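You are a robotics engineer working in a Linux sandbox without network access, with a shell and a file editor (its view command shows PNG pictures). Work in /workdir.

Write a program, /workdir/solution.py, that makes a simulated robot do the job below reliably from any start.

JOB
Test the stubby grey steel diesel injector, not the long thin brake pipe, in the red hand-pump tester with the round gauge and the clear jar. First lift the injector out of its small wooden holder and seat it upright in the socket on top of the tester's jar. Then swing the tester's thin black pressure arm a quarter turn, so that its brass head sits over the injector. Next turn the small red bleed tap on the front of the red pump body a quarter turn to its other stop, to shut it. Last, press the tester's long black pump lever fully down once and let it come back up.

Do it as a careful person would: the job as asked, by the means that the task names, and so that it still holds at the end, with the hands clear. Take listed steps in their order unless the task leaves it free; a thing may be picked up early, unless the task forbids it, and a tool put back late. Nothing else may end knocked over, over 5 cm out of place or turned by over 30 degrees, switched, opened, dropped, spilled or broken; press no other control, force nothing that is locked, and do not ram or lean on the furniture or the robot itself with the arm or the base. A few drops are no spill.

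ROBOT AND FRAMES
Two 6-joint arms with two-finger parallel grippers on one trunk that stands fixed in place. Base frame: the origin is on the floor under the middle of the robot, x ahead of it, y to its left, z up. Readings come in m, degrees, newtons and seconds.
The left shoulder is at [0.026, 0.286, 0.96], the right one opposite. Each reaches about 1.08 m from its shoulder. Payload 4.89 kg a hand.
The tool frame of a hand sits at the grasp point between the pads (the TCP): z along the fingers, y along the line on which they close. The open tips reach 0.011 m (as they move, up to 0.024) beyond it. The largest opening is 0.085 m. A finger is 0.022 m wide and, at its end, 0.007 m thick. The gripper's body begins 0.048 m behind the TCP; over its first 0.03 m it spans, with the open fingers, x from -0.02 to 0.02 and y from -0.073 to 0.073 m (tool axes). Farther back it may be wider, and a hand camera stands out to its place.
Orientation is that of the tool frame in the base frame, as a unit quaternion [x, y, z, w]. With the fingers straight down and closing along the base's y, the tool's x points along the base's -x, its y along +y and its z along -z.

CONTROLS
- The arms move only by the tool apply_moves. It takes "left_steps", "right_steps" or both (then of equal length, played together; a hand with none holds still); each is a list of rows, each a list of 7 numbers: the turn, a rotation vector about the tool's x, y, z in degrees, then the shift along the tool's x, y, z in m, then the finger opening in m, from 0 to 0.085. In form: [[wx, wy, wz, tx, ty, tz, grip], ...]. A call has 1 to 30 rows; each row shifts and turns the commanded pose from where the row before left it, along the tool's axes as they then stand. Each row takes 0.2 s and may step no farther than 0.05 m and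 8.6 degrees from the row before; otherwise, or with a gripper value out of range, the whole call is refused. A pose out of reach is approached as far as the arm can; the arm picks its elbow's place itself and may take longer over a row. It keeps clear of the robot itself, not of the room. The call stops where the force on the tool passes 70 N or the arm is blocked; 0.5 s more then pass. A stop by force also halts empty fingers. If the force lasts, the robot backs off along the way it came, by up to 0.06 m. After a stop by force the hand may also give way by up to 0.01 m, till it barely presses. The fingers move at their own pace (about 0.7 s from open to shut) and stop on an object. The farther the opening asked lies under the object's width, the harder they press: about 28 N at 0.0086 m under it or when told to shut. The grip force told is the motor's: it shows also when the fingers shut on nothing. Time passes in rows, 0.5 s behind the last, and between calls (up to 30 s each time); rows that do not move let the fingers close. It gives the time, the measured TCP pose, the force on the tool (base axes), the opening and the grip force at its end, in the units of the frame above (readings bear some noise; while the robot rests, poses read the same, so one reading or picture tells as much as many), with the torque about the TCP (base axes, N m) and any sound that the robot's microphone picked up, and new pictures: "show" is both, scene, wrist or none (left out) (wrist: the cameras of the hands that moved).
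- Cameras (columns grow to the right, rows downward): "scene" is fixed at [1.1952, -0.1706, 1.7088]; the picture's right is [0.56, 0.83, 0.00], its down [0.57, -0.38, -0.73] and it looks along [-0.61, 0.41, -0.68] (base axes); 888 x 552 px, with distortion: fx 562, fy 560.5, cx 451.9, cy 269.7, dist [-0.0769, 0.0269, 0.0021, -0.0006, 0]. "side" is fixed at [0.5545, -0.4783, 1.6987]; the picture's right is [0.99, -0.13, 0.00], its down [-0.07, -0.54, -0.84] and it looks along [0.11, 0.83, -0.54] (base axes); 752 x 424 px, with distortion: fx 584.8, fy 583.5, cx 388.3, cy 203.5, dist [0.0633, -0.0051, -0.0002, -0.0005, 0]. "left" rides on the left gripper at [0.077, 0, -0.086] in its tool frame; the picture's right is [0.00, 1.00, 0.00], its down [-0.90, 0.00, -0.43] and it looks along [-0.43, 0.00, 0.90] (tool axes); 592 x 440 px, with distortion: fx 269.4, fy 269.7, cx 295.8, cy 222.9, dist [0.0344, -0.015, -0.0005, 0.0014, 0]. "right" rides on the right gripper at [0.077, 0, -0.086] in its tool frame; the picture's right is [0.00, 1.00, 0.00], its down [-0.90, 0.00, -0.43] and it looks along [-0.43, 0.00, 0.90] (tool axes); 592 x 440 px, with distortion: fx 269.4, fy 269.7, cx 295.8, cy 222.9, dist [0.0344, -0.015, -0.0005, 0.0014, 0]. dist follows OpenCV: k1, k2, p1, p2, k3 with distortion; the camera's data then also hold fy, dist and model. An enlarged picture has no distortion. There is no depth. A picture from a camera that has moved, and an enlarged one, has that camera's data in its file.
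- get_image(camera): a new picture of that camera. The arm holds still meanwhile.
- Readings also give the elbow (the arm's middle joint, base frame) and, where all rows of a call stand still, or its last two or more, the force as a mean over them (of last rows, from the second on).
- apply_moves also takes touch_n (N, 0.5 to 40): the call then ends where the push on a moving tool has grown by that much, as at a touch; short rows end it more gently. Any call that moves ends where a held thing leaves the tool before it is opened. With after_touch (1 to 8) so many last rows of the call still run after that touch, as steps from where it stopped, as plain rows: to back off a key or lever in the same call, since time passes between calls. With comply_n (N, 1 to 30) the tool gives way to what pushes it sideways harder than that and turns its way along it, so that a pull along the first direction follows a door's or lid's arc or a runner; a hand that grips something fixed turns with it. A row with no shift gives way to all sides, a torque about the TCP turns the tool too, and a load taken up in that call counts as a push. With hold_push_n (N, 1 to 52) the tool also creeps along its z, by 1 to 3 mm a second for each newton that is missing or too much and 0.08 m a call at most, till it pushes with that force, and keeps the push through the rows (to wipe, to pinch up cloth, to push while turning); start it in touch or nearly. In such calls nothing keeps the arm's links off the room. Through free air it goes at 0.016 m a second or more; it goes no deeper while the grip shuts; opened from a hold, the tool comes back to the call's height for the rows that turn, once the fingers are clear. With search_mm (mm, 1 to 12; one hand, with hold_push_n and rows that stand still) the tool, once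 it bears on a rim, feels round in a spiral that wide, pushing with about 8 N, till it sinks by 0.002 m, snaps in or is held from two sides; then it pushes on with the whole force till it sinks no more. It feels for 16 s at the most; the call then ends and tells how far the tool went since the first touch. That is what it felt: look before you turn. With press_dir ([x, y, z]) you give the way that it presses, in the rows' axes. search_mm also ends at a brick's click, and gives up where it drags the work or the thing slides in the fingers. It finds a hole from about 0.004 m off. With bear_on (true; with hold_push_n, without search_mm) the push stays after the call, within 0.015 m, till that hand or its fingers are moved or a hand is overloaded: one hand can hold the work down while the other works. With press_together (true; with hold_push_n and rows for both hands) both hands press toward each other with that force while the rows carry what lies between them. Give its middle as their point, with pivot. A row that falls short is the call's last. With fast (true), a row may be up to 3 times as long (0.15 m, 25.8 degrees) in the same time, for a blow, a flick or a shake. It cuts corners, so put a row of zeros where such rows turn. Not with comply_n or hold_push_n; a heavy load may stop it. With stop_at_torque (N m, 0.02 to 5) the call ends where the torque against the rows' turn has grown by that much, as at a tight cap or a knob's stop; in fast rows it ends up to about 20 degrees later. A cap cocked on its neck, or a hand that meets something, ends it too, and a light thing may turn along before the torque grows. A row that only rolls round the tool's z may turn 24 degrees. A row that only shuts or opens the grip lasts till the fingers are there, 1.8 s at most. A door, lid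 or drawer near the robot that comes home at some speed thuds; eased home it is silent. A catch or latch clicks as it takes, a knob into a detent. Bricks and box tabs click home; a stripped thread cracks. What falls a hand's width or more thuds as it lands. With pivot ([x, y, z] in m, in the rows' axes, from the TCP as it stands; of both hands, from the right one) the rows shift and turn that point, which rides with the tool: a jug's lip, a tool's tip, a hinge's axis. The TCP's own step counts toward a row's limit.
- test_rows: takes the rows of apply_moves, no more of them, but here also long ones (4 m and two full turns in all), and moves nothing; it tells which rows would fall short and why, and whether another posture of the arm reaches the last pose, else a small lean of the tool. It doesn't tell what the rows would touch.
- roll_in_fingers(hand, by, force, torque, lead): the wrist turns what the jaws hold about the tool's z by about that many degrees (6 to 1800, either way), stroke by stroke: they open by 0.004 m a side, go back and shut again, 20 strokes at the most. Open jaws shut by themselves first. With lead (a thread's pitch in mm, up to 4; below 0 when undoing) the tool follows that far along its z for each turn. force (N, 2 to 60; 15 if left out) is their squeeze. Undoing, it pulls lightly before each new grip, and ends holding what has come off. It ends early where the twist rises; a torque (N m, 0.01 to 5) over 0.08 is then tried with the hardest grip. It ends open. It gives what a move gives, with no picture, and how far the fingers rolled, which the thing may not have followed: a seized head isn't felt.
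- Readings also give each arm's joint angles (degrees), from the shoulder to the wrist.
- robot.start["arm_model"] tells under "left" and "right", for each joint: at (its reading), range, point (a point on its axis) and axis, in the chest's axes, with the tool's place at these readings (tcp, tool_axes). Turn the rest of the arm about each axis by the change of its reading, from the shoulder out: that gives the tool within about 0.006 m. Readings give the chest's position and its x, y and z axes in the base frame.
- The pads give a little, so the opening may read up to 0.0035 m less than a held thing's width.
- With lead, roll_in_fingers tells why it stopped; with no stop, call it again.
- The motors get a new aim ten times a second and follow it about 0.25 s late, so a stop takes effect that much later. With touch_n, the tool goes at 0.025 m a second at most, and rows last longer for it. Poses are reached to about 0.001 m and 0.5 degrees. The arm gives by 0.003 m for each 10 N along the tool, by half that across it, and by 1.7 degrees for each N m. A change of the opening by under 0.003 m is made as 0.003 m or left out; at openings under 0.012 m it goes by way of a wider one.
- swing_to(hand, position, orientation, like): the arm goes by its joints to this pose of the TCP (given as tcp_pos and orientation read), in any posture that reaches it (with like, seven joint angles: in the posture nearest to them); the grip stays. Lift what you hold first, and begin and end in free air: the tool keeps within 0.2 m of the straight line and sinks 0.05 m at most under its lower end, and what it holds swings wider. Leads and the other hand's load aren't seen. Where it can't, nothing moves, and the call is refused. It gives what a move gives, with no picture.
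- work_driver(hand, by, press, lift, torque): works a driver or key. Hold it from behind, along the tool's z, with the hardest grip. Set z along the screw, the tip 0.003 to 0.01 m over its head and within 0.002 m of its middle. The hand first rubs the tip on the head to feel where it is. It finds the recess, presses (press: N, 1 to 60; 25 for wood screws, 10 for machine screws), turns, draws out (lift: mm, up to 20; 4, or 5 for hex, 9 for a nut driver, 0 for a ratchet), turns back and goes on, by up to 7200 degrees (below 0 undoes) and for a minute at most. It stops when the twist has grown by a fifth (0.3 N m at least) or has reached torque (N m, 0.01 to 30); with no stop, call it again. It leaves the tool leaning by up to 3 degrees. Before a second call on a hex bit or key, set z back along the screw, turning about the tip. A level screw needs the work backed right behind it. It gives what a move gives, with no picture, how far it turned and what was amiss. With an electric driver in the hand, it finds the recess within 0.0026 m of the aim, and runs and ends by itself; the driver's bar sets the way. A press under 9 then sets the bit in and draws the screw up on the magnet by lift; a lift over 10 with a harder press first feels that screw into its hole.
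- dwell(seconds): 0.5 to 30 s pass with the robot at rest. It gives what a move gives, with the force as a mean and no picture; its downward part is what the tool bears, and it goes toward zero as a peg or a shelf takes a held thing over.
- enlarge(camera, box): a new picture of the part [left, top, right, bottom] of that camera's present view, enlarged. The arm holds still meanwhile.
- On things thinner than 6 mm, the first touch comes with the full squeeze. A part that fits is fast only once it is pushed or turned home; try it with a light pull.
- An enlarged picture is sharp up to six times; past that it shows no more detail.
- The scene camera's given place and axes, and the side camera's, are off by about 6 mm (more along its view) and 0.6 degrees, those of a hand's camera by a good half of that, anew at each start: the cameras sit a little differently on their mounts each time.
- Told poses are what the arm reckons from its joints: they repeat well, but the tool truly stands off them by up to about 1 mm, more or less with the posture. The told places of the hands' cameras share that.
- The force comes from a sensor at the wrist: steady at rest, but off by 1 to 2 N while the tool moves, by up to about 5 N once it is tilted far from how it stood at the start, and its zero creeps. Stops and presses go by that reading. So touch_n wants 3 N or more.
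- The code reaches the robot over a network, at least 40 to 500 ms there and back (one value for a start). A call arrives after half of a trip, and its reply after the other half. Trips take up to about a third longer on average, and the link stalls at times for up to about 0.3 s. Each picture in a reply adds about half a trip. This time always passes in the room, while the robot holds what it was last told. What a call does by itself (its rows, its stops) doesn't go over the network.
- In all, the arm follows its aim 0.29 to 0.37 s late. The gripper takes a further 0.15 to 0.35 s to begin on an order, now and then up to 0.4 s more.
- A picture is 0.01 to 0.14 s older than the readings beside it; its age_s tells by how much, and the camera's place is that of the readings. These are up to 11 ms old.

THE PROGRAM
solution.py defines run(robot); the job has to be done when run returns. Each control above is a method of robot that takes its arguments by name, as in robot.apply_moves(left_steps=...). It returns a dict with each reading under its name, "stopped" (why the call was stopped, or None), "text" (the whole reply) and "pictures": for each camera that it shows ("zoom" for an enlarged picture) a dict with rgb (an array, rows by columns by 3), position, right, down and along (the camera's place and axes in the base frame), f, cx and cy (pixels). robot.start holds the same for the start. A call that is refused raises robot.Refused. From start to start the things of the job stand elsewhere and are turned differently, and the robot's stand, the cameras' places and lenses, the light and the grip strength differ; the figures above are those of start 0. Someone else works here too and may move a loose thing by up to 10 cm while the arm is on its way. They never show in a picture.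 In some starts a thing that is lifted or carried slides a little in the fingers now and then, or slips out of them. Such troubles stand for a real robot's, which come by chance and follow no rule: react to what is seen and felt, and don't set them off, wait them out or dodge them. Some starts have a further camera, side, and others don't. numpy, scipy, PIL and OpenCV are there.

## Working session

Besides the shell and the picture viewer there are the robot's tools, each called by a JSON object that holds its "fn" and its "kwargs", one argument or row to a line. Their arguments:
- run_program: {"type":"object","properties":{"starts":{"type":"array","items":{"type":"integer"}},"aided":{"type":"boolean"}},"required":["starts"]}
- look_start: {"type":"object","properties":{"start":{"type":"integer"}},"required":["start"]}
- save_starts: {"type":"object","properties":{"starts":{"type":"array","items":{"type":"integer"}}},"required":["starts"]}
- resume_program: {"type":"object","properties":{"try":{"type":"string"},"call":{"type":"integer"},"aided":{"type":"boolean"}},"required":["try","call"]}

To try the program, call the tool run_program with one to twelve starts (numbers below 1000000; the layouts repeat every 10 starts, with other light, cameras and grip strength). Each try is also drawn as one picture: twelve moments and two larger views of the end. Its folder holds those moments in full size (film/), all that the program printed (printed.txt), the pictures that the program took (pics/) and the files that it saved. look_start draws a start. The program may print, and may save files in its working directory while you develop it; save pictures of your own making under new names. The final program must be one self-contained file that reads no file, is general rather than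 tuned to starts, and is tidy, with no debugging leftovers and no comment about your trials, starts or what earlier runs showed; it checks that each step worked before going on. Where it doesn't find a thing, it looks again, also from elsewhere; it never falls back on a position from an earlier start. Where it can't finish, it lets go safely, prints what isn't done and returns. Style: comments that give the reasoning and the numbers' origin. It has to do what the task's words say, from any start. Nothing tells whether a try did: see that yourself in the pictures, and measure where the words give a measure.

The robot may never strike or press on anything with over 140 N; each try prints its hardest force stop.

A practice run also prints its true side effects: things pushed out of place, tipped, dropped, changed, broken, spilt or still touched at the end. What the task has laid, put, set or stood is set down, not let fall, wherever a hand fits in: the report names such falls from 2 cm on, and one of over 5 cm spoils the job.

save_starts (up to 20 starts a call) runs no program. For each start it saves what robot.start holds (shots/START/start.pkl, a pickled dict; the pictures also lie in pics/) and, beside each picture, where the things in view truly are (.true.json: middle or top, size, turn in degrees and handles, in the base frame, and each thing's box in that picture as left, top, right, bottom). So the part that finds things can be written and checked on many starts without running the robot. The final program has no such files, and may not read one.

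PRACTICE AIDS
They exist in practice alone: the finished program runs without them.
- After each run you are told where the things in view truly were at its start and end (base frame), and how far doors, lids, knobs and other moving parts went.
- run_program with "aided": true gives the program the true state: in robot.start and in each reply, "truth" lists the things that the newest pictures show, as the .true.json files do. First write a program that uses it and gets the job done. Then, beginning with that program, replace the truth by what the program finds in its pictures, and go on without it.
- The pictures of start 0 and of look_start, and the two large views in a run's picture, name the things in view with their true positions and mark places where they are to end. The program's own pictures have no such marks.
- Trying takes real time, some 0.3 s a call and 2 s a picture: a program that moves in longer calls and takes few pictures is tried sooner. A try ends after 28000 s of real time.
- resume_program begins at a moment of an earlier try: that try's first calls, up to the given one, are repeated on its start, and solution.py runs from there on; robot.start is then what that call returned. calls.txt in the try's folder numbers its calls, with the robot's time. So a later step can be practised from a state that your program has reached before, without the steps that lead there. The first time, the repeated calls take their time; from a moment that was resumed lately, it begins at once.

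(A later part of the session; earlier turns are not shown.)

{"fn": "run_program", "kwargs": {
  "starts": [857,1059,180,281,382,483,584,685,786,887,988,1089]
}}

```text
start 857: the program ran to its end; ended at 333 s after 178 calls; force stops 0; side effects: none; picture: runs/026_start857/film.png
truly, at the start (base frame, m): diesel injector middle [0.583, 0.1, 0.912], turned 0.0 degrees; diesel nozzle tester holder top [0.87, 0.17, 0.96], turned -90.0 degrees; diesel nozzle tester pressure pipe middle [0.93, 0.111, 1.06], turned to 0.0 degrees (shut 0.0, open 90.0); diesel nozzle tester bleed tap middle [0.798, 0.3, 0.975], turned to 90.0 degrees (shut 0.0, open 90.0); diesel nozzle tester pump lever middle [0.786, 0.37, 1.037], turned to -0.0 degrees (shut 0.0, open 35.0)
truly, at the end (base frame, m): diesel injector middle [0.87, 0.17, 1.0], turned 0.0 degrees; diesel nozzle tester holder top [0.87, 0.17, 0.96], turned -90.0 degrees; diesel nozzle tester pressure pipe middle [0.871, 0.17, 1.06], turned to 90.0 degrees (shut 0.0, open 90.0); diesel nozzle tester bleed tap middle [0.798, 0.275, 0.95], turned to -0.0 degrees (shut 0.0, open 90.0); diesel nozzle tester pump lever middle [0.786, 0.37, 1.037], turned to -0.0 degrees (shut 0.0, open 35.0); diesel nozzle tester bar gauge needle middle [0.9, 0.261, 1.105], turned to 20.8 degrees (shut 0.0, open 270.0); diesel nozzle tester sealing head middle [0.87, 0.17, 1.045], slid to 0.0022 (shut 0.0, open 0.008); nozzle holder middle [0.583, 0.07, 0.878], turned -90.0 degrees
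truly, parts that move: diesel nozzle tester pressure pipe turns from 0 (shut) to 90 (open) degrees: 0 at the start, 0 to 90 on the way, 90 at the end; diesel nozzle tester bleed tap turns from 0 (shut) to 90 (open) degrees: 90 at the start, -0 to 90 on the way, -0 at the end; diesel nozzle tester pump lever turns from 0 (shut) to 35 (open) degrees: -0 at the start, -0 to 35 on the way, -0 at the end; diesel nozzle tester sealing head slides from 0 (shut) to 8 (open) mm: -0 at the start, -0 to 5.1 on the way, 2.2 at the end; diesel nozzle tester bar gauge needle turns from 0 (shut) to 270 (open) degrees: -0 at the start, -0 to 20.8 on the way, 20.8 at the end; springs drawer slides from 0 (shut) to 351 (open) mm: 0 at the start, 0 to 0 on the way, 0 at the end; pipe flaring press lever turns from 0 (shut) to 70 (open) degrees: -0 at the start, -0 to -0 on the way, -0 at the end; pipe flaring press punch slides from 0 (shut) to 44 (open) mm: -0 at the start, -0 to -0 on the way, -0 at the end
Done: injector seated, pressure arm over it, bleed tap shut, one pump stroke made.

start 1059: the program ran to its end; ended at 209 s after 108 calls; force stops 0; side effects: none; picture: runs/026_start1059/film.png
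truly, at the start (base frame, m): diesel injector middle [0.598, -0.038, 0.912], turned -45.0 degrees; diesel nozzle tester holder top [0.771, -0.177, 0.96], turned -135.0 degrees; diesel nozzle tester pressure pipe middle [0.771, -0.261, 1.06], turned to 0.0 degrees (shut 0.0, open 90.0); diesel nozzle tester bleed tap middle [0.812, -0.034, 0.975], turned to 90.0 degrees (shut 0.0, open 90.0); diesel nozzle tester pump lever middle [0.853, 0.025, 1.037], turned to -0.0 degrees (shut 0.0, open 35.0); diesel nozzle tester sealing head middle [0.771, -0.262, 1.043], slid to -0.0 (shut 0.0, open 0.008)
truly, at the end (base frame, m): diesel injector middle [0.771, -0.178, 1.0], turned -44.0 degrees; diesel nozzle tester holder top [0.771, -0.177, 0.96], turned -135.0 degrees; diesel nozzle tester pressure pipe middle [0.771, -0.177, 1.06], turned to 90.0 degrees (shut 0.0, open 90.0); diesel nozzle tester bleed tap middle [0.794, -0.052, 0.95], turned to -0.0 degrees (shut 0.0, open 90.0); diesel nozzle tester pump lever middle [0.853, 0.025, 1.037], turned to -0.0 degrees (shut 0.0, open 35.0); diesel nozzle tester bar gauge needle middle [0.856, -0.134, 1.105], turned to 20.6 degrees (shut 0.0, open 270.0); diesel nozzle tester sealing head middle [0.771, -0.177, 1.045], slid to 0.0022 (shut 0.0, open 0.008); nozzle holder middle [0.577, -0.059, 0.878], turned -135.0 degrees
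truly, parts that move: diesel nozzle tester pressure pipe turns from 0 (shut) to 90 (open) degrees: 0 at the start, 0 to 90 on the way, 90 at the end; diesel nozzle tester bleed tap turns from 0 (shut) to 90 (open) degrees: 90 at the start, -0 to 90 on the way, -0 at the end; diesel nozzle tester pump lever turns from 0 (shut) to 35 (open) degrees: -0 at the start, -0 to 35 on the way, -0 at the end; diesel nozzle tester sealing head slides from 0 (shut) to 8 (open) mm: -0 at the start, -0 to 5 on the way, 2.2 at the end; diesel nozzle tester bar gauge needle turns from 0 (shut) to 270 (open) degrees: -0 at the start, -0 to 20.6 on the way, 20.6 at the end; springs drawer slides from 0 (shut) to 351 (open) mm: 0 at the start, 0 to 0 on the way, 0 at the end; pipe flaring press lever turns from 0 (shut) to 70 (open) degrees: -0 at the start, -0 to -0 on the way, -0 at the end; pipe flaring press punch slides from 0 (shut) to 44 (open) mm: -0 at the start, -0 to -0 on the way, -0 at the end
Done: injector seated, pressure arm over it, bleed tap shut, one pump stroke made.

start 180: the program ran to its end; ended at 234 s after 108 calls; force stops 0; side effects: none; picture: runs/026_start180/film.png
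truly, at the start (base frame, m): diesel injector middle [0.7, 0.228, 0.912], turned 0.0 degrees; diesel nozzle tester holder top [0.92, 0.17, 0.96], turned -90.0 degrees; diesel nozzle tester pressure pipe middle [0.98, 0.111, 1.06], turned to 0.0 degrees (shut 0.0, open 90.0); diesel nozzle tester bleed tap middle [0.848, 0.3, 0.975], turned to 90.0 degrees (shut 0.0, open 90.0); diesel nozzle tester pump lever middle [0.836, 0.37, 1.037], turned to -0.0 degrees (shut 0.0, open 35.0)
truly, at the end (base frame, m): diesel injector middle [0.919, 0.17, 1.0], turned 1.0 degrees; diesel nozzle tester holder top [0.92, 0.17, 0.96], turned -90.0 degrees; diesel nozzle tester pressure pipe middle [0.921, 0.17, 1.06], turned to 90.0 degrees (shut 0.0, open 90.0); diesel nozzle tester bleed tap middle [0.848, 0.275, 0.95], turned to -0.0 degrees (shut 0.0, open 90.0); diesel nozzle tester pump lever middle [0.836, 0.37, 1.037], turned to -0.0 degrees (shut 0.0, open 35.0); diesel nozzle tester bar gauge needle middle [0.95, 0.261, 1.105], turned to 20.5 degrees (shut 0.0, open 270.0); diesel nozzle tester sealing head middle [0.92, 0.17, 1.045], slid to 0.0022 (shut 0.0, open 0.008); nozzle holder middle [0.7, 0.198, 0.878], turned -90.0 degrees
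truly, parts that move: diesel nozzle tester pressure pipe turns from 0 (shut) to 90 (open) degrees: 0 at the start, 0 to 90 on the way, 90 at the end; diesel nozzle tester bleed tap turns from 0 (shut) to 90 (open) degrees: 90 at the start, -0 to 90 on the way, -0 at the end; diesel nozzle tester pump lever turns from 0 (shut) to 35 (open) degrees: -0 at the start, -0 to 35 on the way, -0 at the end; diesel nozzle tester sealing head slides from 0 (shut) to 8 (open) mm: -0 at the start, -0 to 5 on the way, 2.2 at the end; diesel nozzle tester bar gauge needle turns from 0 (shut) to 270 (open) degrees: -0 at the start, -0 to 20.5 on the way, 20.5 at the end; springs drawer slides from 0 (shut) to 351 (open) mm: 0 at the start, 0 to 0 on the way, 0 at the end; pipe flaring press lever turns from 0 (shut) to 70 (open) degrees: -0 at the start, -0 to -0 on the way, -0 at the end; pipe flaring press punch slides from 0 (shut) to 44 (open) mm: -0 at the start, -0 to -0 on the way, -0 at the end
Done: injector seated, pressure arm over it, bleed tap shut, one pump stroke made.

start 281: the program ran to its end; ended at 238 s after 108 calls; force stops 0; side effects: none; picture: runs/026_start281/film.png
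truly, at the start (base frame, m): diesel injector middle [0.624, 0.058, 0.912], turned -45.0 degrees; diesel nozzle tester holder top [0.771, -0.106, 0.96], turned -135.0 degrees; diesel nozzle tester pressure pipe middle [0.771, -0.19, 1.06], turned to 0.0 degrees (shut 0.0, open 90.0); diesel nozzle tester bleed tap middle [0.812, 0.037, 0.975], turned to 90.0 degrees (shut 0.0, open 90.0); diesel nozzle tester pump lever middle [0.853, 0.096, 1.037], turned to -0.0 degrees (shut 0.0, open 35.0)
truly, at the end (base frame, m): diesel injector middle [0.77, -0.104, 1.0], turned -45.0 degrees; diesel nozzle tester holder top [0.771, -0.106, 0.96], turned -135.0 degrees; diesel nozzle tester pressure pipe middle [0.771, -0.106, 1.06], turned to 90.0 degrees (shut 0.0, open 90.0); diesel nozzle tester bleed tap middle [0.794, 0.019, 0.95], turned to -0.0 degrees (shut 0.0, open 90.0); diesel nozzle tester pump lever middle [0.853, 0.096, 1.037], turned to -0.0 degrees (shut 0.0, open 35.0); diesel nozzle tester bar gauge needle middle [0.856, -0.063, 1.105], turned to 20.9 degrees (shut 0.0, open 270.0); diesel nozzle tester sealing head middle [0.771, -0.106, 1.045], slid to 0.0022 (shut 0.0, open 0.008); nozzle holder middle [0.602, 0.037, 0.878], turned -135.0 degrees
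truly, parts that move: diesel nozzle tester pressure pipe turns from 0 (shut) to 90 (open) degrees: 0 at the start, 0 to 90 on the way, 90 at the end; diesel nozzle tester bleed tap turns from 0 (shut) to 90 (open) degrees: 90 at the start, -0 to 90 on the way, -0 at the end; diesel nozzle tester pump lever turns from 0 (shut) to 35 (open) degrees: -0 at the start, -0 to 35 on the way, -0 at the end; diesel nozzle tester bar gauge needle turns from 0 (shut) to 270 (open) degrees: -0 at the start, -0 to 20.9 on the way, 20.9 at the end; diesel nozzle tester sealing head slides from 0 (shut) to 8 (open) mm: -0 at the start, -0 to 5.1 on the way, 2.2 at the end; springs drawer slides from 0 (shut) to 351 (open) mm: 0 at the start, 0 to 0 on the way, 0 at the end; pipe flaring press lever turns from 0 (shut) to 70 (open) degrees: -0 at the start, -0 to -0 on the way, -0 at the end; pipe flaring press punch slides from 0 (shut) to 44 (open) mm: -0 at the start, -0 to -0 on the way, -0 at the end
Done: injector seated, pressure arm over it, bleed tap shut, one pump stroke made.

start 382: the program ran to its end; ended at 192 s after 109 calls; force stops 0; side effects: none; picture: runs/026_start382/film.png
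truly, at the start (base frame, m): diesel injector middle [0.65, 0.274, 0.912], turned 0.0 degrees; diesel nozzle tester holder top [0.87, 0.17, 0.96], turned -90.0 degrees; diesel nozzle tester pressure pipe middle [0.93, 0.111, 1.06], turned to 0.0 degrees (shut 0.0, open 90.0); diesel nozzle tester bleed tap middle [0.798, 0.3, 0.975], turned to 90.0 degrees (shut 0.0, open 90.0); diesel nozzle tester pump lever middle [0.786, 0.37, 1.037], turned to -0.0 degrees (shut 0.0, open 35.0)
truly, at the end (base frame, m): diesel injector middle [0.869, 0.17, 1.0], turned -1.0 degrees; diesel nozzle tester holder top [0.87, 0.17, 0.96], turned -90.0 degrees; diesel nozzle tester pressure pipe middle [0.871, 0.17, 1.06], turned to 90.0 degrees (shut 0.0, open 90.0); diesel nozzle tester bleed tap middle [0.798, 0.275, 0.95], turned to -0.0 degrees (shut 0.0, open 90.0); diesel nozzle tester pump lever middle [0.786, 0.37, 1.037], turned to -0.0 degrees (shut 0.0, open 35.0); diesel nozzle tester bar gauge needle middle [0.9, 0.261, 1.105], turned to 20.7 degrees (shut 0.0, open 270.0); diesel nozzle tester sealing head middle [0.87, 0.17, 1.045], slid to 0.0022 (shut 0.0, open 0.008); nozzle holder middle [0.65, 0.244, 0.878], turned -90.0 degrees
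truly, parts that move: diesel nozzle tester pressure pipe turns from 0 (shut) to 90 (open) degrees: 0 at the start, 0 to 90 on the way, 90 at the end; diesel nozzle tester bleed tap turns from 0 (shut) to 90 (open) degrees: 90 at the start, -0 to 90 on the way, -0 at the end; diesel nozzle tester pump lever turns from 0 (shut) to 35 (open) degrees: -0 at the start, -0 to 35 on the way, -0 at the end; diesel nozzle tester sealing head slides from 0 (shut) to 8 (open) mm: -0 at the start, -0 to 5.5 on the way, 2.2 at the end; diesel nozzle tester bar gauge needle turns from 0 (shut) to 270 (open) degrees: -0 at the start, -0 to 20.7 on the way, 20.7 at the end; springs drawer slides from 0 (shut) to 351 (open) mm: 0 at the start, 0 to 0 on the way, 0 at the end; pipe flaring press lever turns from 0 (shut) to 70 (open) degrees: -0 at the start, -0 to -0 on the way, -0 at the end; pipe flaring press punch slides from 0 (shut) to 44 (open) mm: -0 at the start, -0 to -0 on the way, -0 at the end
Done: injector seated, pressure arm over it, bleed tap shut, one pump stroke made.

start 483: the program ran to its end; ended at 232 s after 109 calls; force stops 0; side effects: none; picture: runs/026_start483/film.png
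truly, at the start (base frame, m): diesel injector middle [0.749, 0.1, 0.912], turned 0.0 degrees; diesel nozzle tester holder top [0.92, 0.17, 0.96], turned -90.0 degrees; diesel nozzle tester pressure pipe middle [0.98, 0.111, 1.06], turned to 0.0 degrees (shut 0.0, open 90.0); diesel nozzle tester bleed tap middle [0.848, 0.3, 0.975], turned to 90.0 degrees (shut 0.0, open 90.0); diesel nozzle tester pump lever middle [0.836, 0.37, 1.037], turned to -0.0 degrees (shut 0.0, open 35.0)
truly, at the end (base frame, m): diesel injector middle [0.919, 0.169, 1.0], turned 0.0 degrees; diesel nozzle tester holder top [0.92, 0.17, 0.96], turned -90.0 degrees; diesel nozzle tester pressure pipe middle [0.921, 0.17, 1.06], turned to 90.0 degrees (shut 0.0, open 90.0); diesel nozzle tester bleed tap middle [0.848, 0.275, 0.95], turned to -0.0 degrees (shut 0.0, open 90.0); diesel nozzle tester pump lever middle [0.836, 0.37, 1.037], turned to -0.0 degrees (shut 0.0, open 35.0); diesel nozzle tester bar gauge needle middle [0.95, 0.261, 1.105], turned to 20.7 degrees (shut 0.0, open 270.0); diesel nozzle tester sealing head middle [0.92, 0.17, 1.045], slid to 0.0022 (shut 0.0, open 0.008); nozzle holder middle [0.749, 0.07, 0.878], turned -90.0 degrees
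truly, parts that move: diesel nozzle tester pressure pipe turns from 0 (shut) to 90 (open) degrees: 0 at the start, 0 to 90 on the way, 90 at the end; diesel nozzle tester bleed tap turns from 0 (shut) to 90 (open) degrees: 90 at the start, -0 to 90 on the way, -0 at the end; diesel nozzle tester pump lever turns from 0 (shut) to 35 (open) degrees: -0 at the start, -0 to 35 on the way, -0 at the end; diesel nozzle tester sealing head slides from 0 (shut) to 8 (open) mm: -0 at the start, -0 to 5.1 on the way, 2.2 at the end; diesel nozzle tester bar gauge needle turns from 0 (shut) to 270 (open) degrees: -0 at the start, -0 to 20.7 on the way, 20.7 at the end; springs drawer slides from 0 (shut) to 351 (open) mm: 0 at the start, 0 to 0 on the way, 0 at the end; pipe flaring press lever turns from 0 (shut) to 70 (open) degrees: -0 at the start, -0 to -0 on the way, -0 at the end; pipe flaring press punch slides from 0 (shut) to 44 (open) mm: -0 at the start, -0 to -0 on the way, -0 at the end
Done: injector seated, pressure arm over it, bleed tap shut, one pump stroke made.

start 584: the program ran to its end; ended at 203 s after 107 calls; force stops 0; side effects: none; picture: runs/026_start584/film.png
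truly, at the start (base frame, m): diesel injector middle [0.61, 0.026, 0.912], turned -45.0 degrees; diesel nozzle tester holder top [0.841, -0.106, 0.96], turned -135.0 degrees; diesel nozzle tester pressure pipe middle [0.842, -0.19, 1.06], turned to 0.0 degrees (shut 0.0, open 90.0); diesel nozzle tester bleed tap middle [0.882, 0.037, 0.975], turned to 90.0 degrees (shut 0.0, open 90.0); diesel nozzle tester pump lever middle [0.924, 0.096, 1.037], turned to -0.0 degrees (shut 0.0, open 35.0)
truly, at the end (base frame, m): diesel injector middle [0.842, -0.105, 1.0], turned -44.0 degrees; diesel nozzle tester holder top [0.841, -0.106, 0.96], turned -135.0 degrees; diesel nozzle tester pressure pipe middle [0.842, -0.106, 1.06], turned to 90.0 degrees (shut 0.0, open 90.0); diesel nozzle tester bleed tap middle [0.865, 0.019, 0.95], turned to -0.0 degrees (shut 0.0, open 90.0); diesel nozzle tester pump lever middle [0.924, 0.096, 1.037], turned to -0.0 degrees (shut 0.0, open 35.0); diesel nozzle tester bar gauge needle middle [0.926, -0.063, 1.105], turned to 20.7 degrees (shut 0.0, open 270.0); diesel nozzle tester sealing head middle [0.841, -0.106, 1.045], slid to 0.0022 (shut 0.0, open 0.008); nozzle holder middle [0.589, 0.005, 0.878], turned -135.0 degrees
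truly, parts that move: diesel nozzle tester pressure pipe turns from 0 (shut) to 90 (open) degrees: 0 at the start, 0 to 90 on the way, 90 at the end; diesel nozzle tester bleed tap turns from 0 (shut) to 90 (open) degrees: 90 at the start, -0 to 90 on the way, -0 at the end; diesel nozzle tester pump lever turns from 0 (shut) to 35 (open) degrees: -0 at the start, -0 to 35 on the way, -0 at the end; diesel nozzle tester bar gauge needle turns from 0 (shut) to 270 (open) degrees: -0 at the start, -0 to 20.7 on the way, 20.7 at the end; diesel nozzle tester sealing head slides from 0 (shut) to 8 (open) mm: -0 at the start, -0 to 5.3 on the way, 2.2 at the end; springs drawer slides from 0 (shut) to 351 (open) mm: 0 at the start, 0 to 0 on the way, 0 at the end; pipe flaring press lever turns from 0 (shut) to 70 (open) degrees: -0 at the start, -0 to -0 on the way, -0 at the end; pipe flaring press punch slides from 0 (shut) to 44 (open) mm: -0 at the start, -0 to -0 on the way, -0 at the end
Done: injector seated, pressure arm over it, bleed tap shut, one pump stroke made.

start 685: the program ran to its end; ended at 198 s after 108 calls; force stops 0; side effects: none; picture: runs/026_start685/film.png
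truly, at the start (base frame, m): diesel injector middle [0.678, 0.112, 0.912], turned -45.0 degrees; diesel nozzle tester holder top [0.841, -0.035, 0.96], turned -135.0 degrees; diesel nozzle tester pressure pipe middle [0.842, -0.12, 1.06], turned to 0.0 degrees (shut 0.0, open 90.0); diesel nozzle tester bleed tap middle [0.882, 0.107, 0.975], turned to 90.0 degrees (shut 0.0, open 90.0); diesel nozzle tester pump lever middle [0.924, 0.166, 1.037], turned to -0.0 degrees (shut 0.0, open 35.0)
truly, at the end (base frame, m): diesel injector middle [0.841, -0.035, 1.0], turned -45.0 degrees; diesel nozzle tester holder top [0.841, -0.035, 0.96], turned -135.0 degrees; diesel nozzle tester pressure pipe middle [0.842, -0.036, 1.06], turned to 90.0 degrees (shut 0.0, open 90.0); diesel nozzle tester bleed tap middle [0.865, 0.09, 0.95], turned to -0.0 degrees (shut 0.0, open 90.0); diesel nozzle tester pump lever middle [0.924, 0.166, 1.037], turned to -0.0 degrees (shut 0.0, open 35.0); diesel nozzle tester bar gauge needle middle [0.926, 0.008, 1.105], turned to 20.6 degrees (shut 0.0, open 270.0); diesel nozzle tester sealing head middle [0.841, -0.035, 1.045], slid to 0.0022 (shut 0.0, open 0.008); nozzle holder middle [0.657, 0.091, 0.878], turned -135.0 degrees
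truly, parts that move: diesel nozzle tester pressure pipe turns from 0 (shut) to 90 (open) degrees: 0 at the start, 0 to 90 on the way, 90 at the end; diesel nozzle tester bleed tap turns from 0 (shut) to 90 (open) degrees: 90 at the start, -0 to 90 on the way, -0 at the end; diesel nozzle tester pump lever turns from 0 (shut) to 35 (open) degrees: -0 at the start, -0 to 35 on the way, -0 at the end; diesel nozzle tester bar gauge needle turns from 0 (shut) to 270 (open) degrees: -0 at the start, -0 to 20.6 on the way, 20.6 at the end; diesel nozzle tester sealing head slides from 0 (shut) to 8 (open) mm: -0 at the start, -0 to 5.8 on the way, 2.2 at the end; springs drawer slides from 0 (shut) to 351 (open) mm: 0 at the start, 0 to 0 on the way, 0 at the end; pipe flaring press lever turns from 0 (shut) to 70 (open) degrees: -0 at the start, -0 to -0 on the way, -0 at the end; pipe flaring press punch slides from 0 (shut) to 44 (open) mm: -0 at the start, -0 to -0 on the way, -0 at the end
Done: injector seated, pressure arm over it, bleed tap shut, one pump stroke made.

start 786: the program ran to its end; ended at 219 s after 112 calls; force stops 0; side effects: none; picture: runs/026_start786/film.png
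truly, at the start (base frame, m): diesel injector middle [0.555, -0.413, 0.912], turned -45.0 degrees; diesel nozzle tester holder top [0.736, -0.495, 0.96], turned -135.0 degrees; diesel nozzle tester pressure pipe middle [0.736, -0.579, 1.06], turned to 0.0 degrees (shut 0.0, open 90.0); diesel nozzle tester bleed tap middle [0.777, -0.352, 0.975], turned to 90.0 degrees (shut 0.0, open 90.0); diesel nozzle tester pump lever middle [0.818, -0.293, 1.037], turned to -0.0 degrees (shut 0.0, open 35.0)
truly, at the end (base frame, m): diesel injector middle [0.735, -0.493, 1.0], turned -45.0 degrees; diesel nozzle tester holder top [0.736, -0.495, 0.96], turned -135.0 degrees; diesel nozzle tester pressure pipe middle [0.736, -0.495, 1.06], turned to 90.0 degrees (shut 0.0, open 90.0); diesel nozzle tester bleed tap middle [0.759, -0.369, 0.95], turned to -0.0 degrees (shut 0.0, open 90.0); diesel nozzle tester pump lever middle [0.818, -0.293, 1.037], turned to -0.0 degrees (shut 0.0, open 35.0); diesel nozzle tester bar gauge needle middle [0.82, -0.451, 1.105], turned to 20.7 degrees (shut 0.0, open 270.0); diesel nozzle tester sealing head middle [0.736, -0.495, 1.045], slid to 0.0022 (shut 0.0, open 0.008); nozzle holder middle [0.534, -0.435, 0.878], turned -135.0 degrees
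truly, parts that move: diesel nozzle tester pressure pipe turns from 0 (shut) to 90 (open) degrees: 0 at the start, 0 to 90 on the way, 90 at the end; diesel nozzle tester bleed tap turns from 0 (shut) to 90 (open) degrees: 90 at the start, -0 to 90 on the way, -0 at the end; diesel nozzle tester pump lever turns from 0 (shut) to 35 (open) degrees: -0 at the start, -0 to 35 on the way, -0 at the end; diesel nozzle tester bar gauge needle turns from 0 (shut) to 270 (open) degrees: -0 at the start, -0 to 20.7 on the way, 20.7 at the end; diesel nozzle tester sealing head slides from 0 (shut) to 8 (open) mm: -0 at the start, -0 to 7.3 on the way, 2.2 at the end; springs drawer slides from 0 (shut) to 351 (open) mm: 0 at the start, 0 to 0 on the way, 0 at the end; pipe flaring press lever turns from 0 (shut) to 70 (open) degrees: -0 at the start, -0 to -0 on the way, -0 at the end; pipe flaring press punch slides from 0 (shut) to 44 (open) mm: -0 at the start, -0 to -0 on the way, -0 at the end
Done: injector seated, pressure arm over it, bleed tap shut, one pump stroke made.

start 887: the program ran to its end; ended at 220 s after 127 calls; force stops 0; side effects: none; picture: runs/026_start887/film.png
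truly, at the start (base frame, m): diesel injector middle [0.583, 0.1, 0.912], turned 0.0 degrees; diesel nozzle tester holder top [0.87, 0.17, 0.96], turned -90.0 degrees; diesel nozzle tester pressure pipe middle [0.93, 0.111, 1.06], turned to 0.0 degrees (shut 0.0, open 90.0); diesel nozzle tester bleed tap middle [0.798, 0.3, 0.975], turned to 90.0 degrees (shut 0.0, open 90.0); diesel nozzle tester pump lever middle [0.786, 0.37, 1.037], turned to -0.0 degrees (shut 0.0, open 35.0)
truly, at the end (base frame, m): diesel injector middle [0.869, 0.17, 1.0], turned 0.0 degrees; diesel nozzle tester holder top [0.87, 0.17, 0.96], turned -90.0 degrees; diesel nozzle tester pressure pipe middle [0.871, 0.17, 1.06], turned to 90.0 degrees (shut 0.0, open 90.0); diesel nozzle tester bleed tap middle [0.798, 0.275, 0.95], turned to -0.0 degrees (shut 0.0, open 90.0); diesel nozzle tester pump lever middle [0.786, 0.37, 1.037], turned to -0.0 degrees (shut 0.0, open 35.0); diesel nozzle tester bar gauge needle middle [0.9, 0.261, 1.105], turned to 20.4 degrees (shut 0.0, open 270.0); diesel nozzle tester sealing head middle [0.87, 0.17, 1.045], slid to 0.0022 (shut 0.0, open 0.008); nozzle holder middle [0.583, 0.07, 0.878], turned -90.0 degrees
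truly, parts that move: diesel nozzle tester pressure pipe turns from 0 (shut) to 90 (open) degrees: 0 at the start, 0 to 90 on the way, 90 at the end; diesel nozzle tester bleed tap turns from 0 (shut) to 90 (open) degrees: 90 at the start, -0 to 90 on the way, -0 at the end; diesel nozzle tester pump lever turns from 0 (shut) to 35 (open) degrees: -0 at the start, -0 to 35 on the way, -0 at the end; diesel nozzle tester bar gauge needle turns from 0 (shut) to 270 (open) degrees: -0 at the start, -0 to 20.4 on the way, 20.4 at the end; diesel nozzle tester sealing head slides from 0 (shut) to 8 (open) mm: -0 at the start, -0 to 4.6 on the way, 2.2 at the end; springs drawer slides from 0 (shut) to 351 (open) mm: 0 at the start, 0 to 0 on the way, 0 at the end; pipe flaring press lever turns from 0 (shut) to 70 (open) degrees: -0 at the start, -0 to -0 on the way, -0 at the end; pipe flaring press punch slides from 0 (shut) to 44 (open) mm: -0 at the start, -0 to -0 on the way, -0 at the end
Done: injector seated, pressure arm over it, bleed tap shut, one pump stroke made.

start 988: the program ran to its end; ended at 198 s after 108 calls; force stops 0; side effects: none; picture: runs/026_start988/film.png
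truly, at the start (base frame, m): diesel injector middle [0.7, 0.206, 0.912], turned 0.0 degrees; diesel nozzle tester holder top [0.92, 0.17, 0.96], turned -90.0 degrees; diesel nozzle tester pressure pipe middle [0.98, 0.111, 1.06], turned to 0.0 degrees (shut 0.0, open 90.0); diesel nozzle tester bleed tap middle [0.848, 0.3, 0.975], turned to 90.0 degrees (shut 0.0, open 90.0); diesel nozzle tester pump lever middle [0.836, 0.37, 1.037], turned to -0.0 degrees (shut 0.0, open 35.0)
truly, at the end (base frame, m): diesel injector middle [0.92, 0.171, 1.0], turned 0.0 degrees; diesel nozzle tester holder top [0.92, 0.17, 0.96], turned -90.0 degrees; diesel nozzle tester pressure pipe middle [0.921, 0.17, 1.06], turned to 90.0 degrees (shut 0.0, open 90.0); diesel nozzle tester bleed tap middle [0.848, 0.275, 0.95], turned to -0.0 degrees (shut 0.0, open 90.0); diesel nozzle tester pump lever middle [0.836, 0.37, 1.037], turned to -0.0 degrees (shut 0.0, open 35.0); diesel nozzle tester bar gauge needle middle [0.95, 0.261, 1.105], turned to 20.7 degrees (shut 0.0, open 270.0); diesel nozzle tester sealing head middle [0.92, 0.17, 1.045], slid to 0.0022 (shut 0.0, open 0.008); nozzle holder middle [0.7, 0.176, 0.878], turned -90.0 degrees
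truly, parts that move: diesel nozzle tester pressure pipe turns from 0 (shut) to 90 (open) degrees: 0 at the start, 0 to 90 on the way, 90 at the end; diesel nozzle tester bleed tap turns from 0 (shut) to 90 (open) degrees: 90 at the start, -0 to 90 on the way, -0 at the end; diesel nozzle tester pump lever turns from 0 (shut) to 35 (open) degrees: -0 at the start, -0 to 35 on the way, -0 at the end; diesel nozzle tester bar gauge needle turns from 0 (shut) to 270 (open) degrees: -0 at the start, -0 to 20.7 on the way, 20.7 at the end; diesel nozzle tester sealing head slides from 0 (shut) to 8 (open) mm: -0 at the start, -0 to 6.2 on the way, 2.2 at the end; springs drawer slides from 0 (shut) to 351 (open) mm: 0 at the start, 0 to 0 on the way, 0 at the end; pipe flaring press lever turns from 0 (shut) to 70 (open) degrees: -0 at the start, -0 to -0 on the way, -0 at the end; pipe flaring press punch slides from 0 (shut) to 44 (open) mm: -0 at the start, -0 to -0 on the way, -0 at the end
Done: injector seated, pressure arm over it, bleed tap shut, one pump stroke made.

start 1089: the program ran to its end; ended at 204 s after 106 calls; force stops 0; side effects: none; picture: runs/026_start1089/film.png
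truly, at the start (base frame, m): diesel injector middle [0.598, -0.038, 0.912], turned -45.0 degrees; diesel nozzle tester holder top [0.771, -0.177, 0.96], turned -135.0 degrees; diesel nozzle tester pressure pipe middle [0.771, -0.261, 1.06], turned to 0.0 degrees (shut 0.0, open 90.0); diesel nozzle tester bleed tap middle [0.812, -0.034, 0.975], turned to 90.0 degrees (shut 0.0, open 90.0); diesel nozzle tester pump lever middle [0.853, 0.025, 1.037], turned to -0.0 degrees (shut 0.0, open 35.0); diesel nozzle tester sealing head middle [0.771, -0.262, 1.043], slid to -0.0 (shut 0.0, open 0.008)
truly, at the end (base frame, m): diesel injector middle [0.769, -0.176, 1.0], turned -46.0 degrees; diesel nozzle tester holder top [0.771, -0.177, 0.96], turned -135.0 degrees; diesel nozzle tester pressure pipe middle [0.771, -0.177, 1.06], turned to 90.0 degrees (shut 0.0, open 90.0); diesel nozzle tester bleed tap middle [0.794, -0.052, 0.95], turned to -0.0 degrees (shut 0.0, open 90.0); diesel nozzle tester pump lever middle [0.853, 0.025, 1.037], turned to -0.0 degrees (shut 0.0, open 35.0); diesel nozzle tester bar gauge needle middle [0.856, -0.134, 1.105], turned to 20.9 degrees (shut 0.0, open 270.0); diesel nozzle tester sealing head middle [0.771, -0.177, 1.045], slid to 0.0022 (shut 0.0, open 0.008); nozzle holder middle [0.577, -0.059, 0.878], turned -135.0 degrees
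truly, parts that move: diesel nozzle tester pressure pipe turns from 0 (shut) to 90 (open) degrees: 0 at the start, 0 to 90 on the way, 90 at the end; diesel nozzle tester bleed tap turns from 0 (shut) to 90 (open) degrees: 90 at the start, -0 to 90 on the way, -0 at the end; diesel nozzle tester pump lever turns from 0 (shut) to 35 (open) degrees: -0 at the start, -0 to 35 on the way, -0 at the end; diesel nozzle tester sealing head slides from 0 (shut) to 8 (open) mm: -0 at the start, -0 to 4.5 on the way, 2.2 at the end; diesel nozzle tester bar gauge needle turns from 0 (shut) to 270 (open) degrees: -0 at the start, -0 to 20.9 on the way, 20.9 at the end; springs drawer slides from 0 (shut) to 351 (open) mm: 0 at the start, 0 to 0 on the way, 0 at the end; pipe flaring press lever turns from 0 (shut) to 70 (open) degrees: -0 at the start, -0 to -0 on the way, -0 at the end; pipe flaring press punch slides from 0 (shut) to 44 (open) mm: -0 at the start, -0 to -0 on the way, -0 at the end
Done: injector seated, pressure arm over it, bleed tap shut, one pump stroke made.
```

```bash
cd /workdir && for d in runs/026_*; do printf "%-20s" $d; awk '{printf "%s", substr($4,1,1)}' $d/calls.txt; echo; done; for r in 857 887; do ls runs/026_start$r/pics/*.png | sed 's/.*\///; s/.png//' | tr '\n' ' '; echo; done; md5sum solution.py runs/026_start887/solution.py
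```

```text
runs/026_start1059  adgadgadgeaadgadgaadgeaadgeaaaadgeaaaaaaaaaaadgeaaaaaaaaaaaaadgeadgeaaaaaaaaaaaaaadgeaaaaaaaaaaaaaaaaaaadgea
runs/026_start1089  adgadgadgeaadgadgaadgeaadgeaaaadgeaaaaaaaaaaadgeaaaaaaaaaaaaadgeadgeaaaaaaaaaaaaadgeaaaaaaaaaaaaaaaaaadgea
runs/026_start180   adgadgadgeaadgadgaadgeaadgeaaaadgeaaaaaaaaaaadgeaaaaaaaaaaaaadgeadgeaaaaaaaaaaaaaadgeaaaaaaaaaaaaaaaaaaadgea
runs/026_start281   adgadgadgeaadgadgaadgeaadgeaaaadgeaaaaaaaaaaadgeaaaaaaaaaaaaadgeadgeaaaaaaaaaaaaaadgeaaaaaaaaaaaaaaaaaaadgea
runs/026_start382   adgadgadgeaadgadgaadgeaadgeaaaadgeaaaaaaaaaaadgeaaaaaaaaaaaaaadgeadgeaaaaaaaaaaaaaadgeaaaaaaaaaaaaaaaaaaadgea
runs/026_start483   adgadgadgeaadgadgaadgeaadgeaaaadgeaaaaaaaaaaadgeaaaaaaaaaaaaaadgeadgeaaaaaaaaaaaaaadgeaaaaaaaaaaaaaaaaaaadgea
runs/026_start584   adgadgadgeaadgadgaadgeaadgeaaaadgeaaaaaaaaaaadgeaaaaaaaaaaaaadgeadgeaaaaaaaaaaaaaadgeaaaaaaaaaaaaaaaaaadgea
runs/026_start685   adgadgadgeaadgadgaadgeaadgeaaaadgeaaaaaaaaaaadgeaaaaaaaaaaaaadgeadgeaaaaaaaaaaaaaadgeaaaaaaaaaaaaaaaaaaadgea
runs/026_start786   adgadgadgeaadgadgaadgeaadgeaaaadgeaaaaaaaaaaadgeaaaaaaaaaaaaaadgeadgeaaaaaaaaaaaaaadgeaaaaaaaaaaaaaaaaaadgeadgea
runs/026_start857   adgadgadgeaadgadgaaadgaaaaadgeaadgadgaaadgaaaaadgeeeeeeeadgeeeeeeeadgeeeeeeeadgeaadgadgaadgeaadgeaaaadgeaaaaaaaaaaadgeaaaaaaaaaaaaaadgeadgeaaaaaaaaaaaaaadgeaaaaaaaaaaaaaaaaaadgea
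runs/026_start887   adgadgadgeaadgadgaaadgaaaaadgeaadgadgaadgeaadgeaaaadgeaaaaaaaaaaadgeaaaaaaaaaaaaadgeadgeaaaaaaaaaaaaaadgeaaaaaaaaaaaaaaaaaadgea
runs/026_start988   adgadgadgeaadgadgaadgeaadgeaaaadgeaaaaaaaaaaadgeaaaaaaaaaaaaadgeadgeaaaaaaaaaaaaaadgeaaaaaaaaaaaaaaaaaaadgea
000_left 000_right 000_scene 000_side 004_left 008_left 012_left 013_zoom 019_left 023_left 029_left 038_left 039_zoom 045_left 049_left 055_left 064_left 065_zoom 066_zoom 067_zoom 069_zoom 070_zoom 071_zoom 073_zoom 076_left 077_zoom 079_zoom 080_zoom 081_zoom 083_zoom 084_zoom 086_zoom 090_left 091_zoom 092_zoom 093_zoom 094_zoom 096_zoom 097_zoom 098_zoom 102_left 103_zoom 108_left 112_left 116_left 117_zoom 122_left 123_zoom 130_left 131_zoom 147_left 148_zoom 166_left 167_zoom 170_left 171_zoom 189_left 190_zoom 213_left 214_zoom 
000_left 000_right 000_scene 000_side 004_left 007_left 011_left 012_zoom 018_left 022_left 028_left 037_left 038_zoom 043_left 047_left 051_left 052_zoom 058_left 059_zoom 068_left 069_zoom 086_left 087_zoom 105_left 106_zoom 110_left 111_zoom 130_left 131_zoom 155_left 156_zoom 
9577e47d1c2251a8581a371e50ba3f42  solution.py
9577e47d1c2251a8581a371e50ba3f42  runs/026_start887/solution.py
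```

```bash
cd /workdir && python - <<'E'
from PIL import Image
fs=['857/pics/029_left','857/pics/055_left','857/pics/065_zoom','857/pics/103_zoom','887/pics/028_left','887/pics/038_zoom']
m=Image.new('RGB',(3*400,2*300))
for i,f in enumerate(fs): m.paste(Image.open(f'runs/026_start{f}.png').convert('RGB').resize((400,300)),(400*(i%3),300*(i//3)))
m.save('/tmp/m1.png')
E
```

```text
(no output)
```

View /tmp/m1.png

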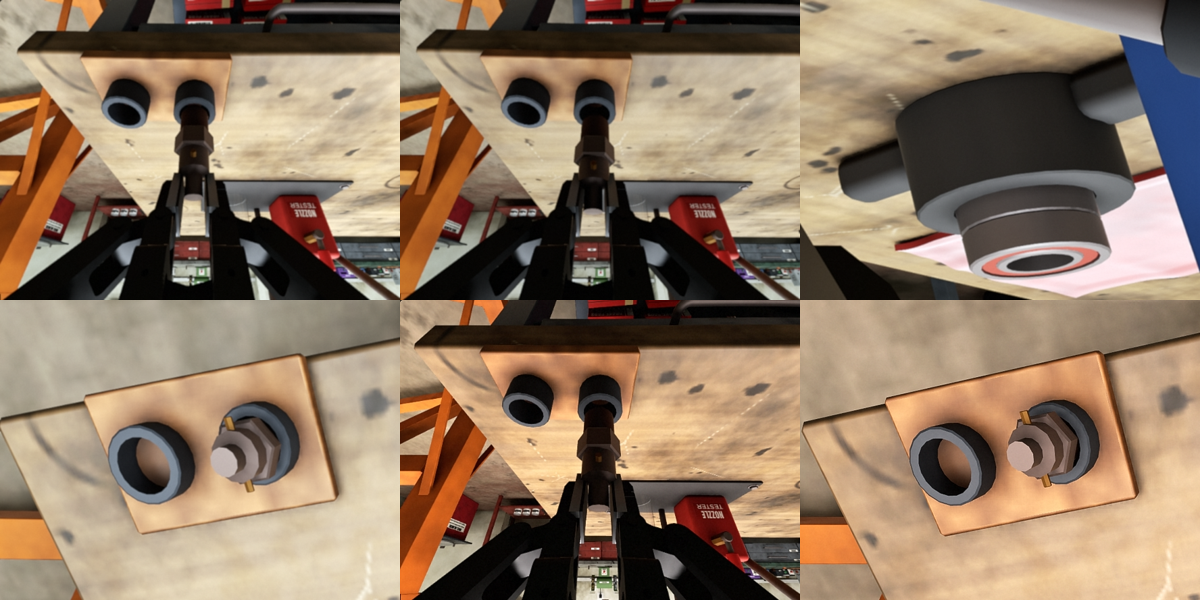

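```bash
cd /workdir && for r in 019_start857 020_start857 021_start47 009_start27; do echo == $r; grep -v "^   truth" runs/$r/moves.txt | awk '($1>=15 && $1<=24) || (FILENAME=="" )' | cut -c1-210; done; echo; grep -A1 -E "^(15|18|19|20|3[4-9]|40) " runs/020_start857/moves.txt | cut -c1-100 | grep -v '^--'
```

```text
== 019_start857
15 t=29.4 rows=8 [0.585, 0.1005, 0.9247] F=[0.9, 1.1, 1.1] w=0.0605  
18 t=32.6 rows=1 [0.585, 0.1006, 0.925] F=[0.9, 1.1, 1.2] w=0.0253  
19 t=35.5 rows=6 [0.5853, 0.1006, 0.9749] F=[0.4, 1.3, -1.5] w=0.0173  
22 t=40.1 rows=17 [0.5845, 0.1002, 0.9506] F=[0.5, 0.8, 1.4] w=0.0173 stopped in row 11 (left hand): the force on the tool changed by as much as was asked; the commanded pose now lies on the row's line, as far 
23 t=41.7 rows=1 [0.5845, 0.1002, 0.9506] F=[0.3, 0.8, 1.4] w=0.0504  
24 t=43.5 rows=5 [0.5841, 0.1003, 0.9952] F=[0.3, 1.4, 0.6] w=0.0504  
== 020_start857
15 t=28.8 rows=8 [0.5838, 0.0997, 0.926] F=[0.6, 0.7, 1.2] w=0.0605  
18 t=32.1 rows=1 [0.5839, 0.0997, 0.9263] F=[1.0, 0.4, 1.6] w=0.0253  
19 t=33.7 rows=6 [0.584, 0.0997, 0.9635] F=[0.2, 1.0, -1.4] w=0.0157 stopped in row 5 (left hand): the held thing left the tool; the commanded pose is now the measured one 
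20 t=34.9 rows=2 [0.5841, 0.1001, 0.976] F=[0.5, 1.1, -1.5] w=0.0157  
23 t=39.4 rows=17 [0.5838, 0.1003, 0.9517] F=[0.5, 0.7, 0.6] w=0.0157 stopped in row 11 (left hand): the force on the tool changed by as much as was asked; the commanded pose now lies on the row's line, as far 
24 t=42.2 rows=1 [0.5838, 0.1003, 0.9517] F=[0.7, 1.0, 1.0] w=0.0157  
== 021_start47
15 t=30.2 rows=8 [0.5817, 0.0984, 0.9261] F=[-0.7, 1.4, -0.1] w=0.0605  
18 t=33.8 rows=1 [0.5817, 0.0983, 0.9263] F=[-0.5, 1.3, 0.2] w=0.0253  
19 t=36.0 rows=6 [0.5826, 0.0986, 0.9766] F=[-0.7, 1.8, -2.6] w=0.0253  
23 t=45.2 rows=10 [0.7591, 0.1378, 0.9781] F=[-0.8, 0.9, -2.3] w=0.0253  
24 t=49.3 rows=15 [0.8688, 0.1685, 1.0644] F=[-0.7, 1.7, -2.0] w=0.0253  
== 009_start27
17 t=31.4 rows=8 [0.5836, 0.1005, 0.9252] F=[0.3, -0.8, -1.7] w=0.0604  
20 t=34.4 rows=1 [0.5835, 0.1005, 0.9253] F=[0.3, -1.1, -1.5] w=0.0252  
21 t=36.1 rows=5 [0.5839, 0.1009, 0.9647] F=[0.5, -1.1, -4.2] w=0.0252  

15 t=28.8 rows=8 [0.5838, 0.0997, 0.926] F=[0.6, 0.7, 1.2] w=0.0605  
   truth [([0.583, 0.1, 0.912], 0, 0.0), ('e pipe', 0.0), ('ed tap', 90.0), (' lever', -0.0), ('g he
18 t=32.1 rows=1 [0.5839, 0.0997, 0.9263] F=[1.0, 0.4, 1.6] w=0.0253  
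   truth [([0.583, 0.099, 0.912], 0, 0.0), ('e pipe', 0.0), ('ed tap', 90.0), (' lever', -0.0), ('g 
19 t=33.7 rows=6 [0.584, 0.0997, 0.9635] F=[0.2, 1.0, -1.4] w=0.0157 stopped in row 5 (left hand): t
   truth [([0.585, 0.099, 0.924], 1, 0.0), ('e pipe', 0.0), ('ed tap', 90.0), (' lever', -0.0), ('g 
20 t=34.9 rows=2 [0.5841, 0.1001, 0.976] F=[0.5, 1.1, -1.5] w=0.0157  
   truth [([0.585, 0.1, 0.936], 1, 0.0), ('e pipe', 0.0), ('ed tap', 90.0), (' lever', -0.0), ('g he
35 t=64.0 rows=8 [0.5846, 0.1003, 0.9259] F=[0.5, 1.0, 1.3] w=0.06  
   truth [([0.585, 0.098, 0.912], 0, 1.0), ('e pipe', 0.0), ('ed tap', 90.0), (' lever', -0.0), ('g 
38 t=67.3 rows=1 [0.5847, 0.1002, 0.9262] F=[1.0, 0.7, 1.9] w=0.0253  
   truth [([0.585, 0.1, 0.912], 0, 1.0), ('e pipe', 0.0), ('ed tap', 90.0), (' lever', -0.0), ('g he
39 t=69.3 rows=6 [0.5851, 0.1006, 0.9764] F=[0.3, 1.3, -1.3] w=0.0253  
   truth [([0.585, 0.1, 0.962], 0, 1.0), ('e pipe', 0.0), ('ed tap', 90.0), (' lever', -0.0), ('g he
```

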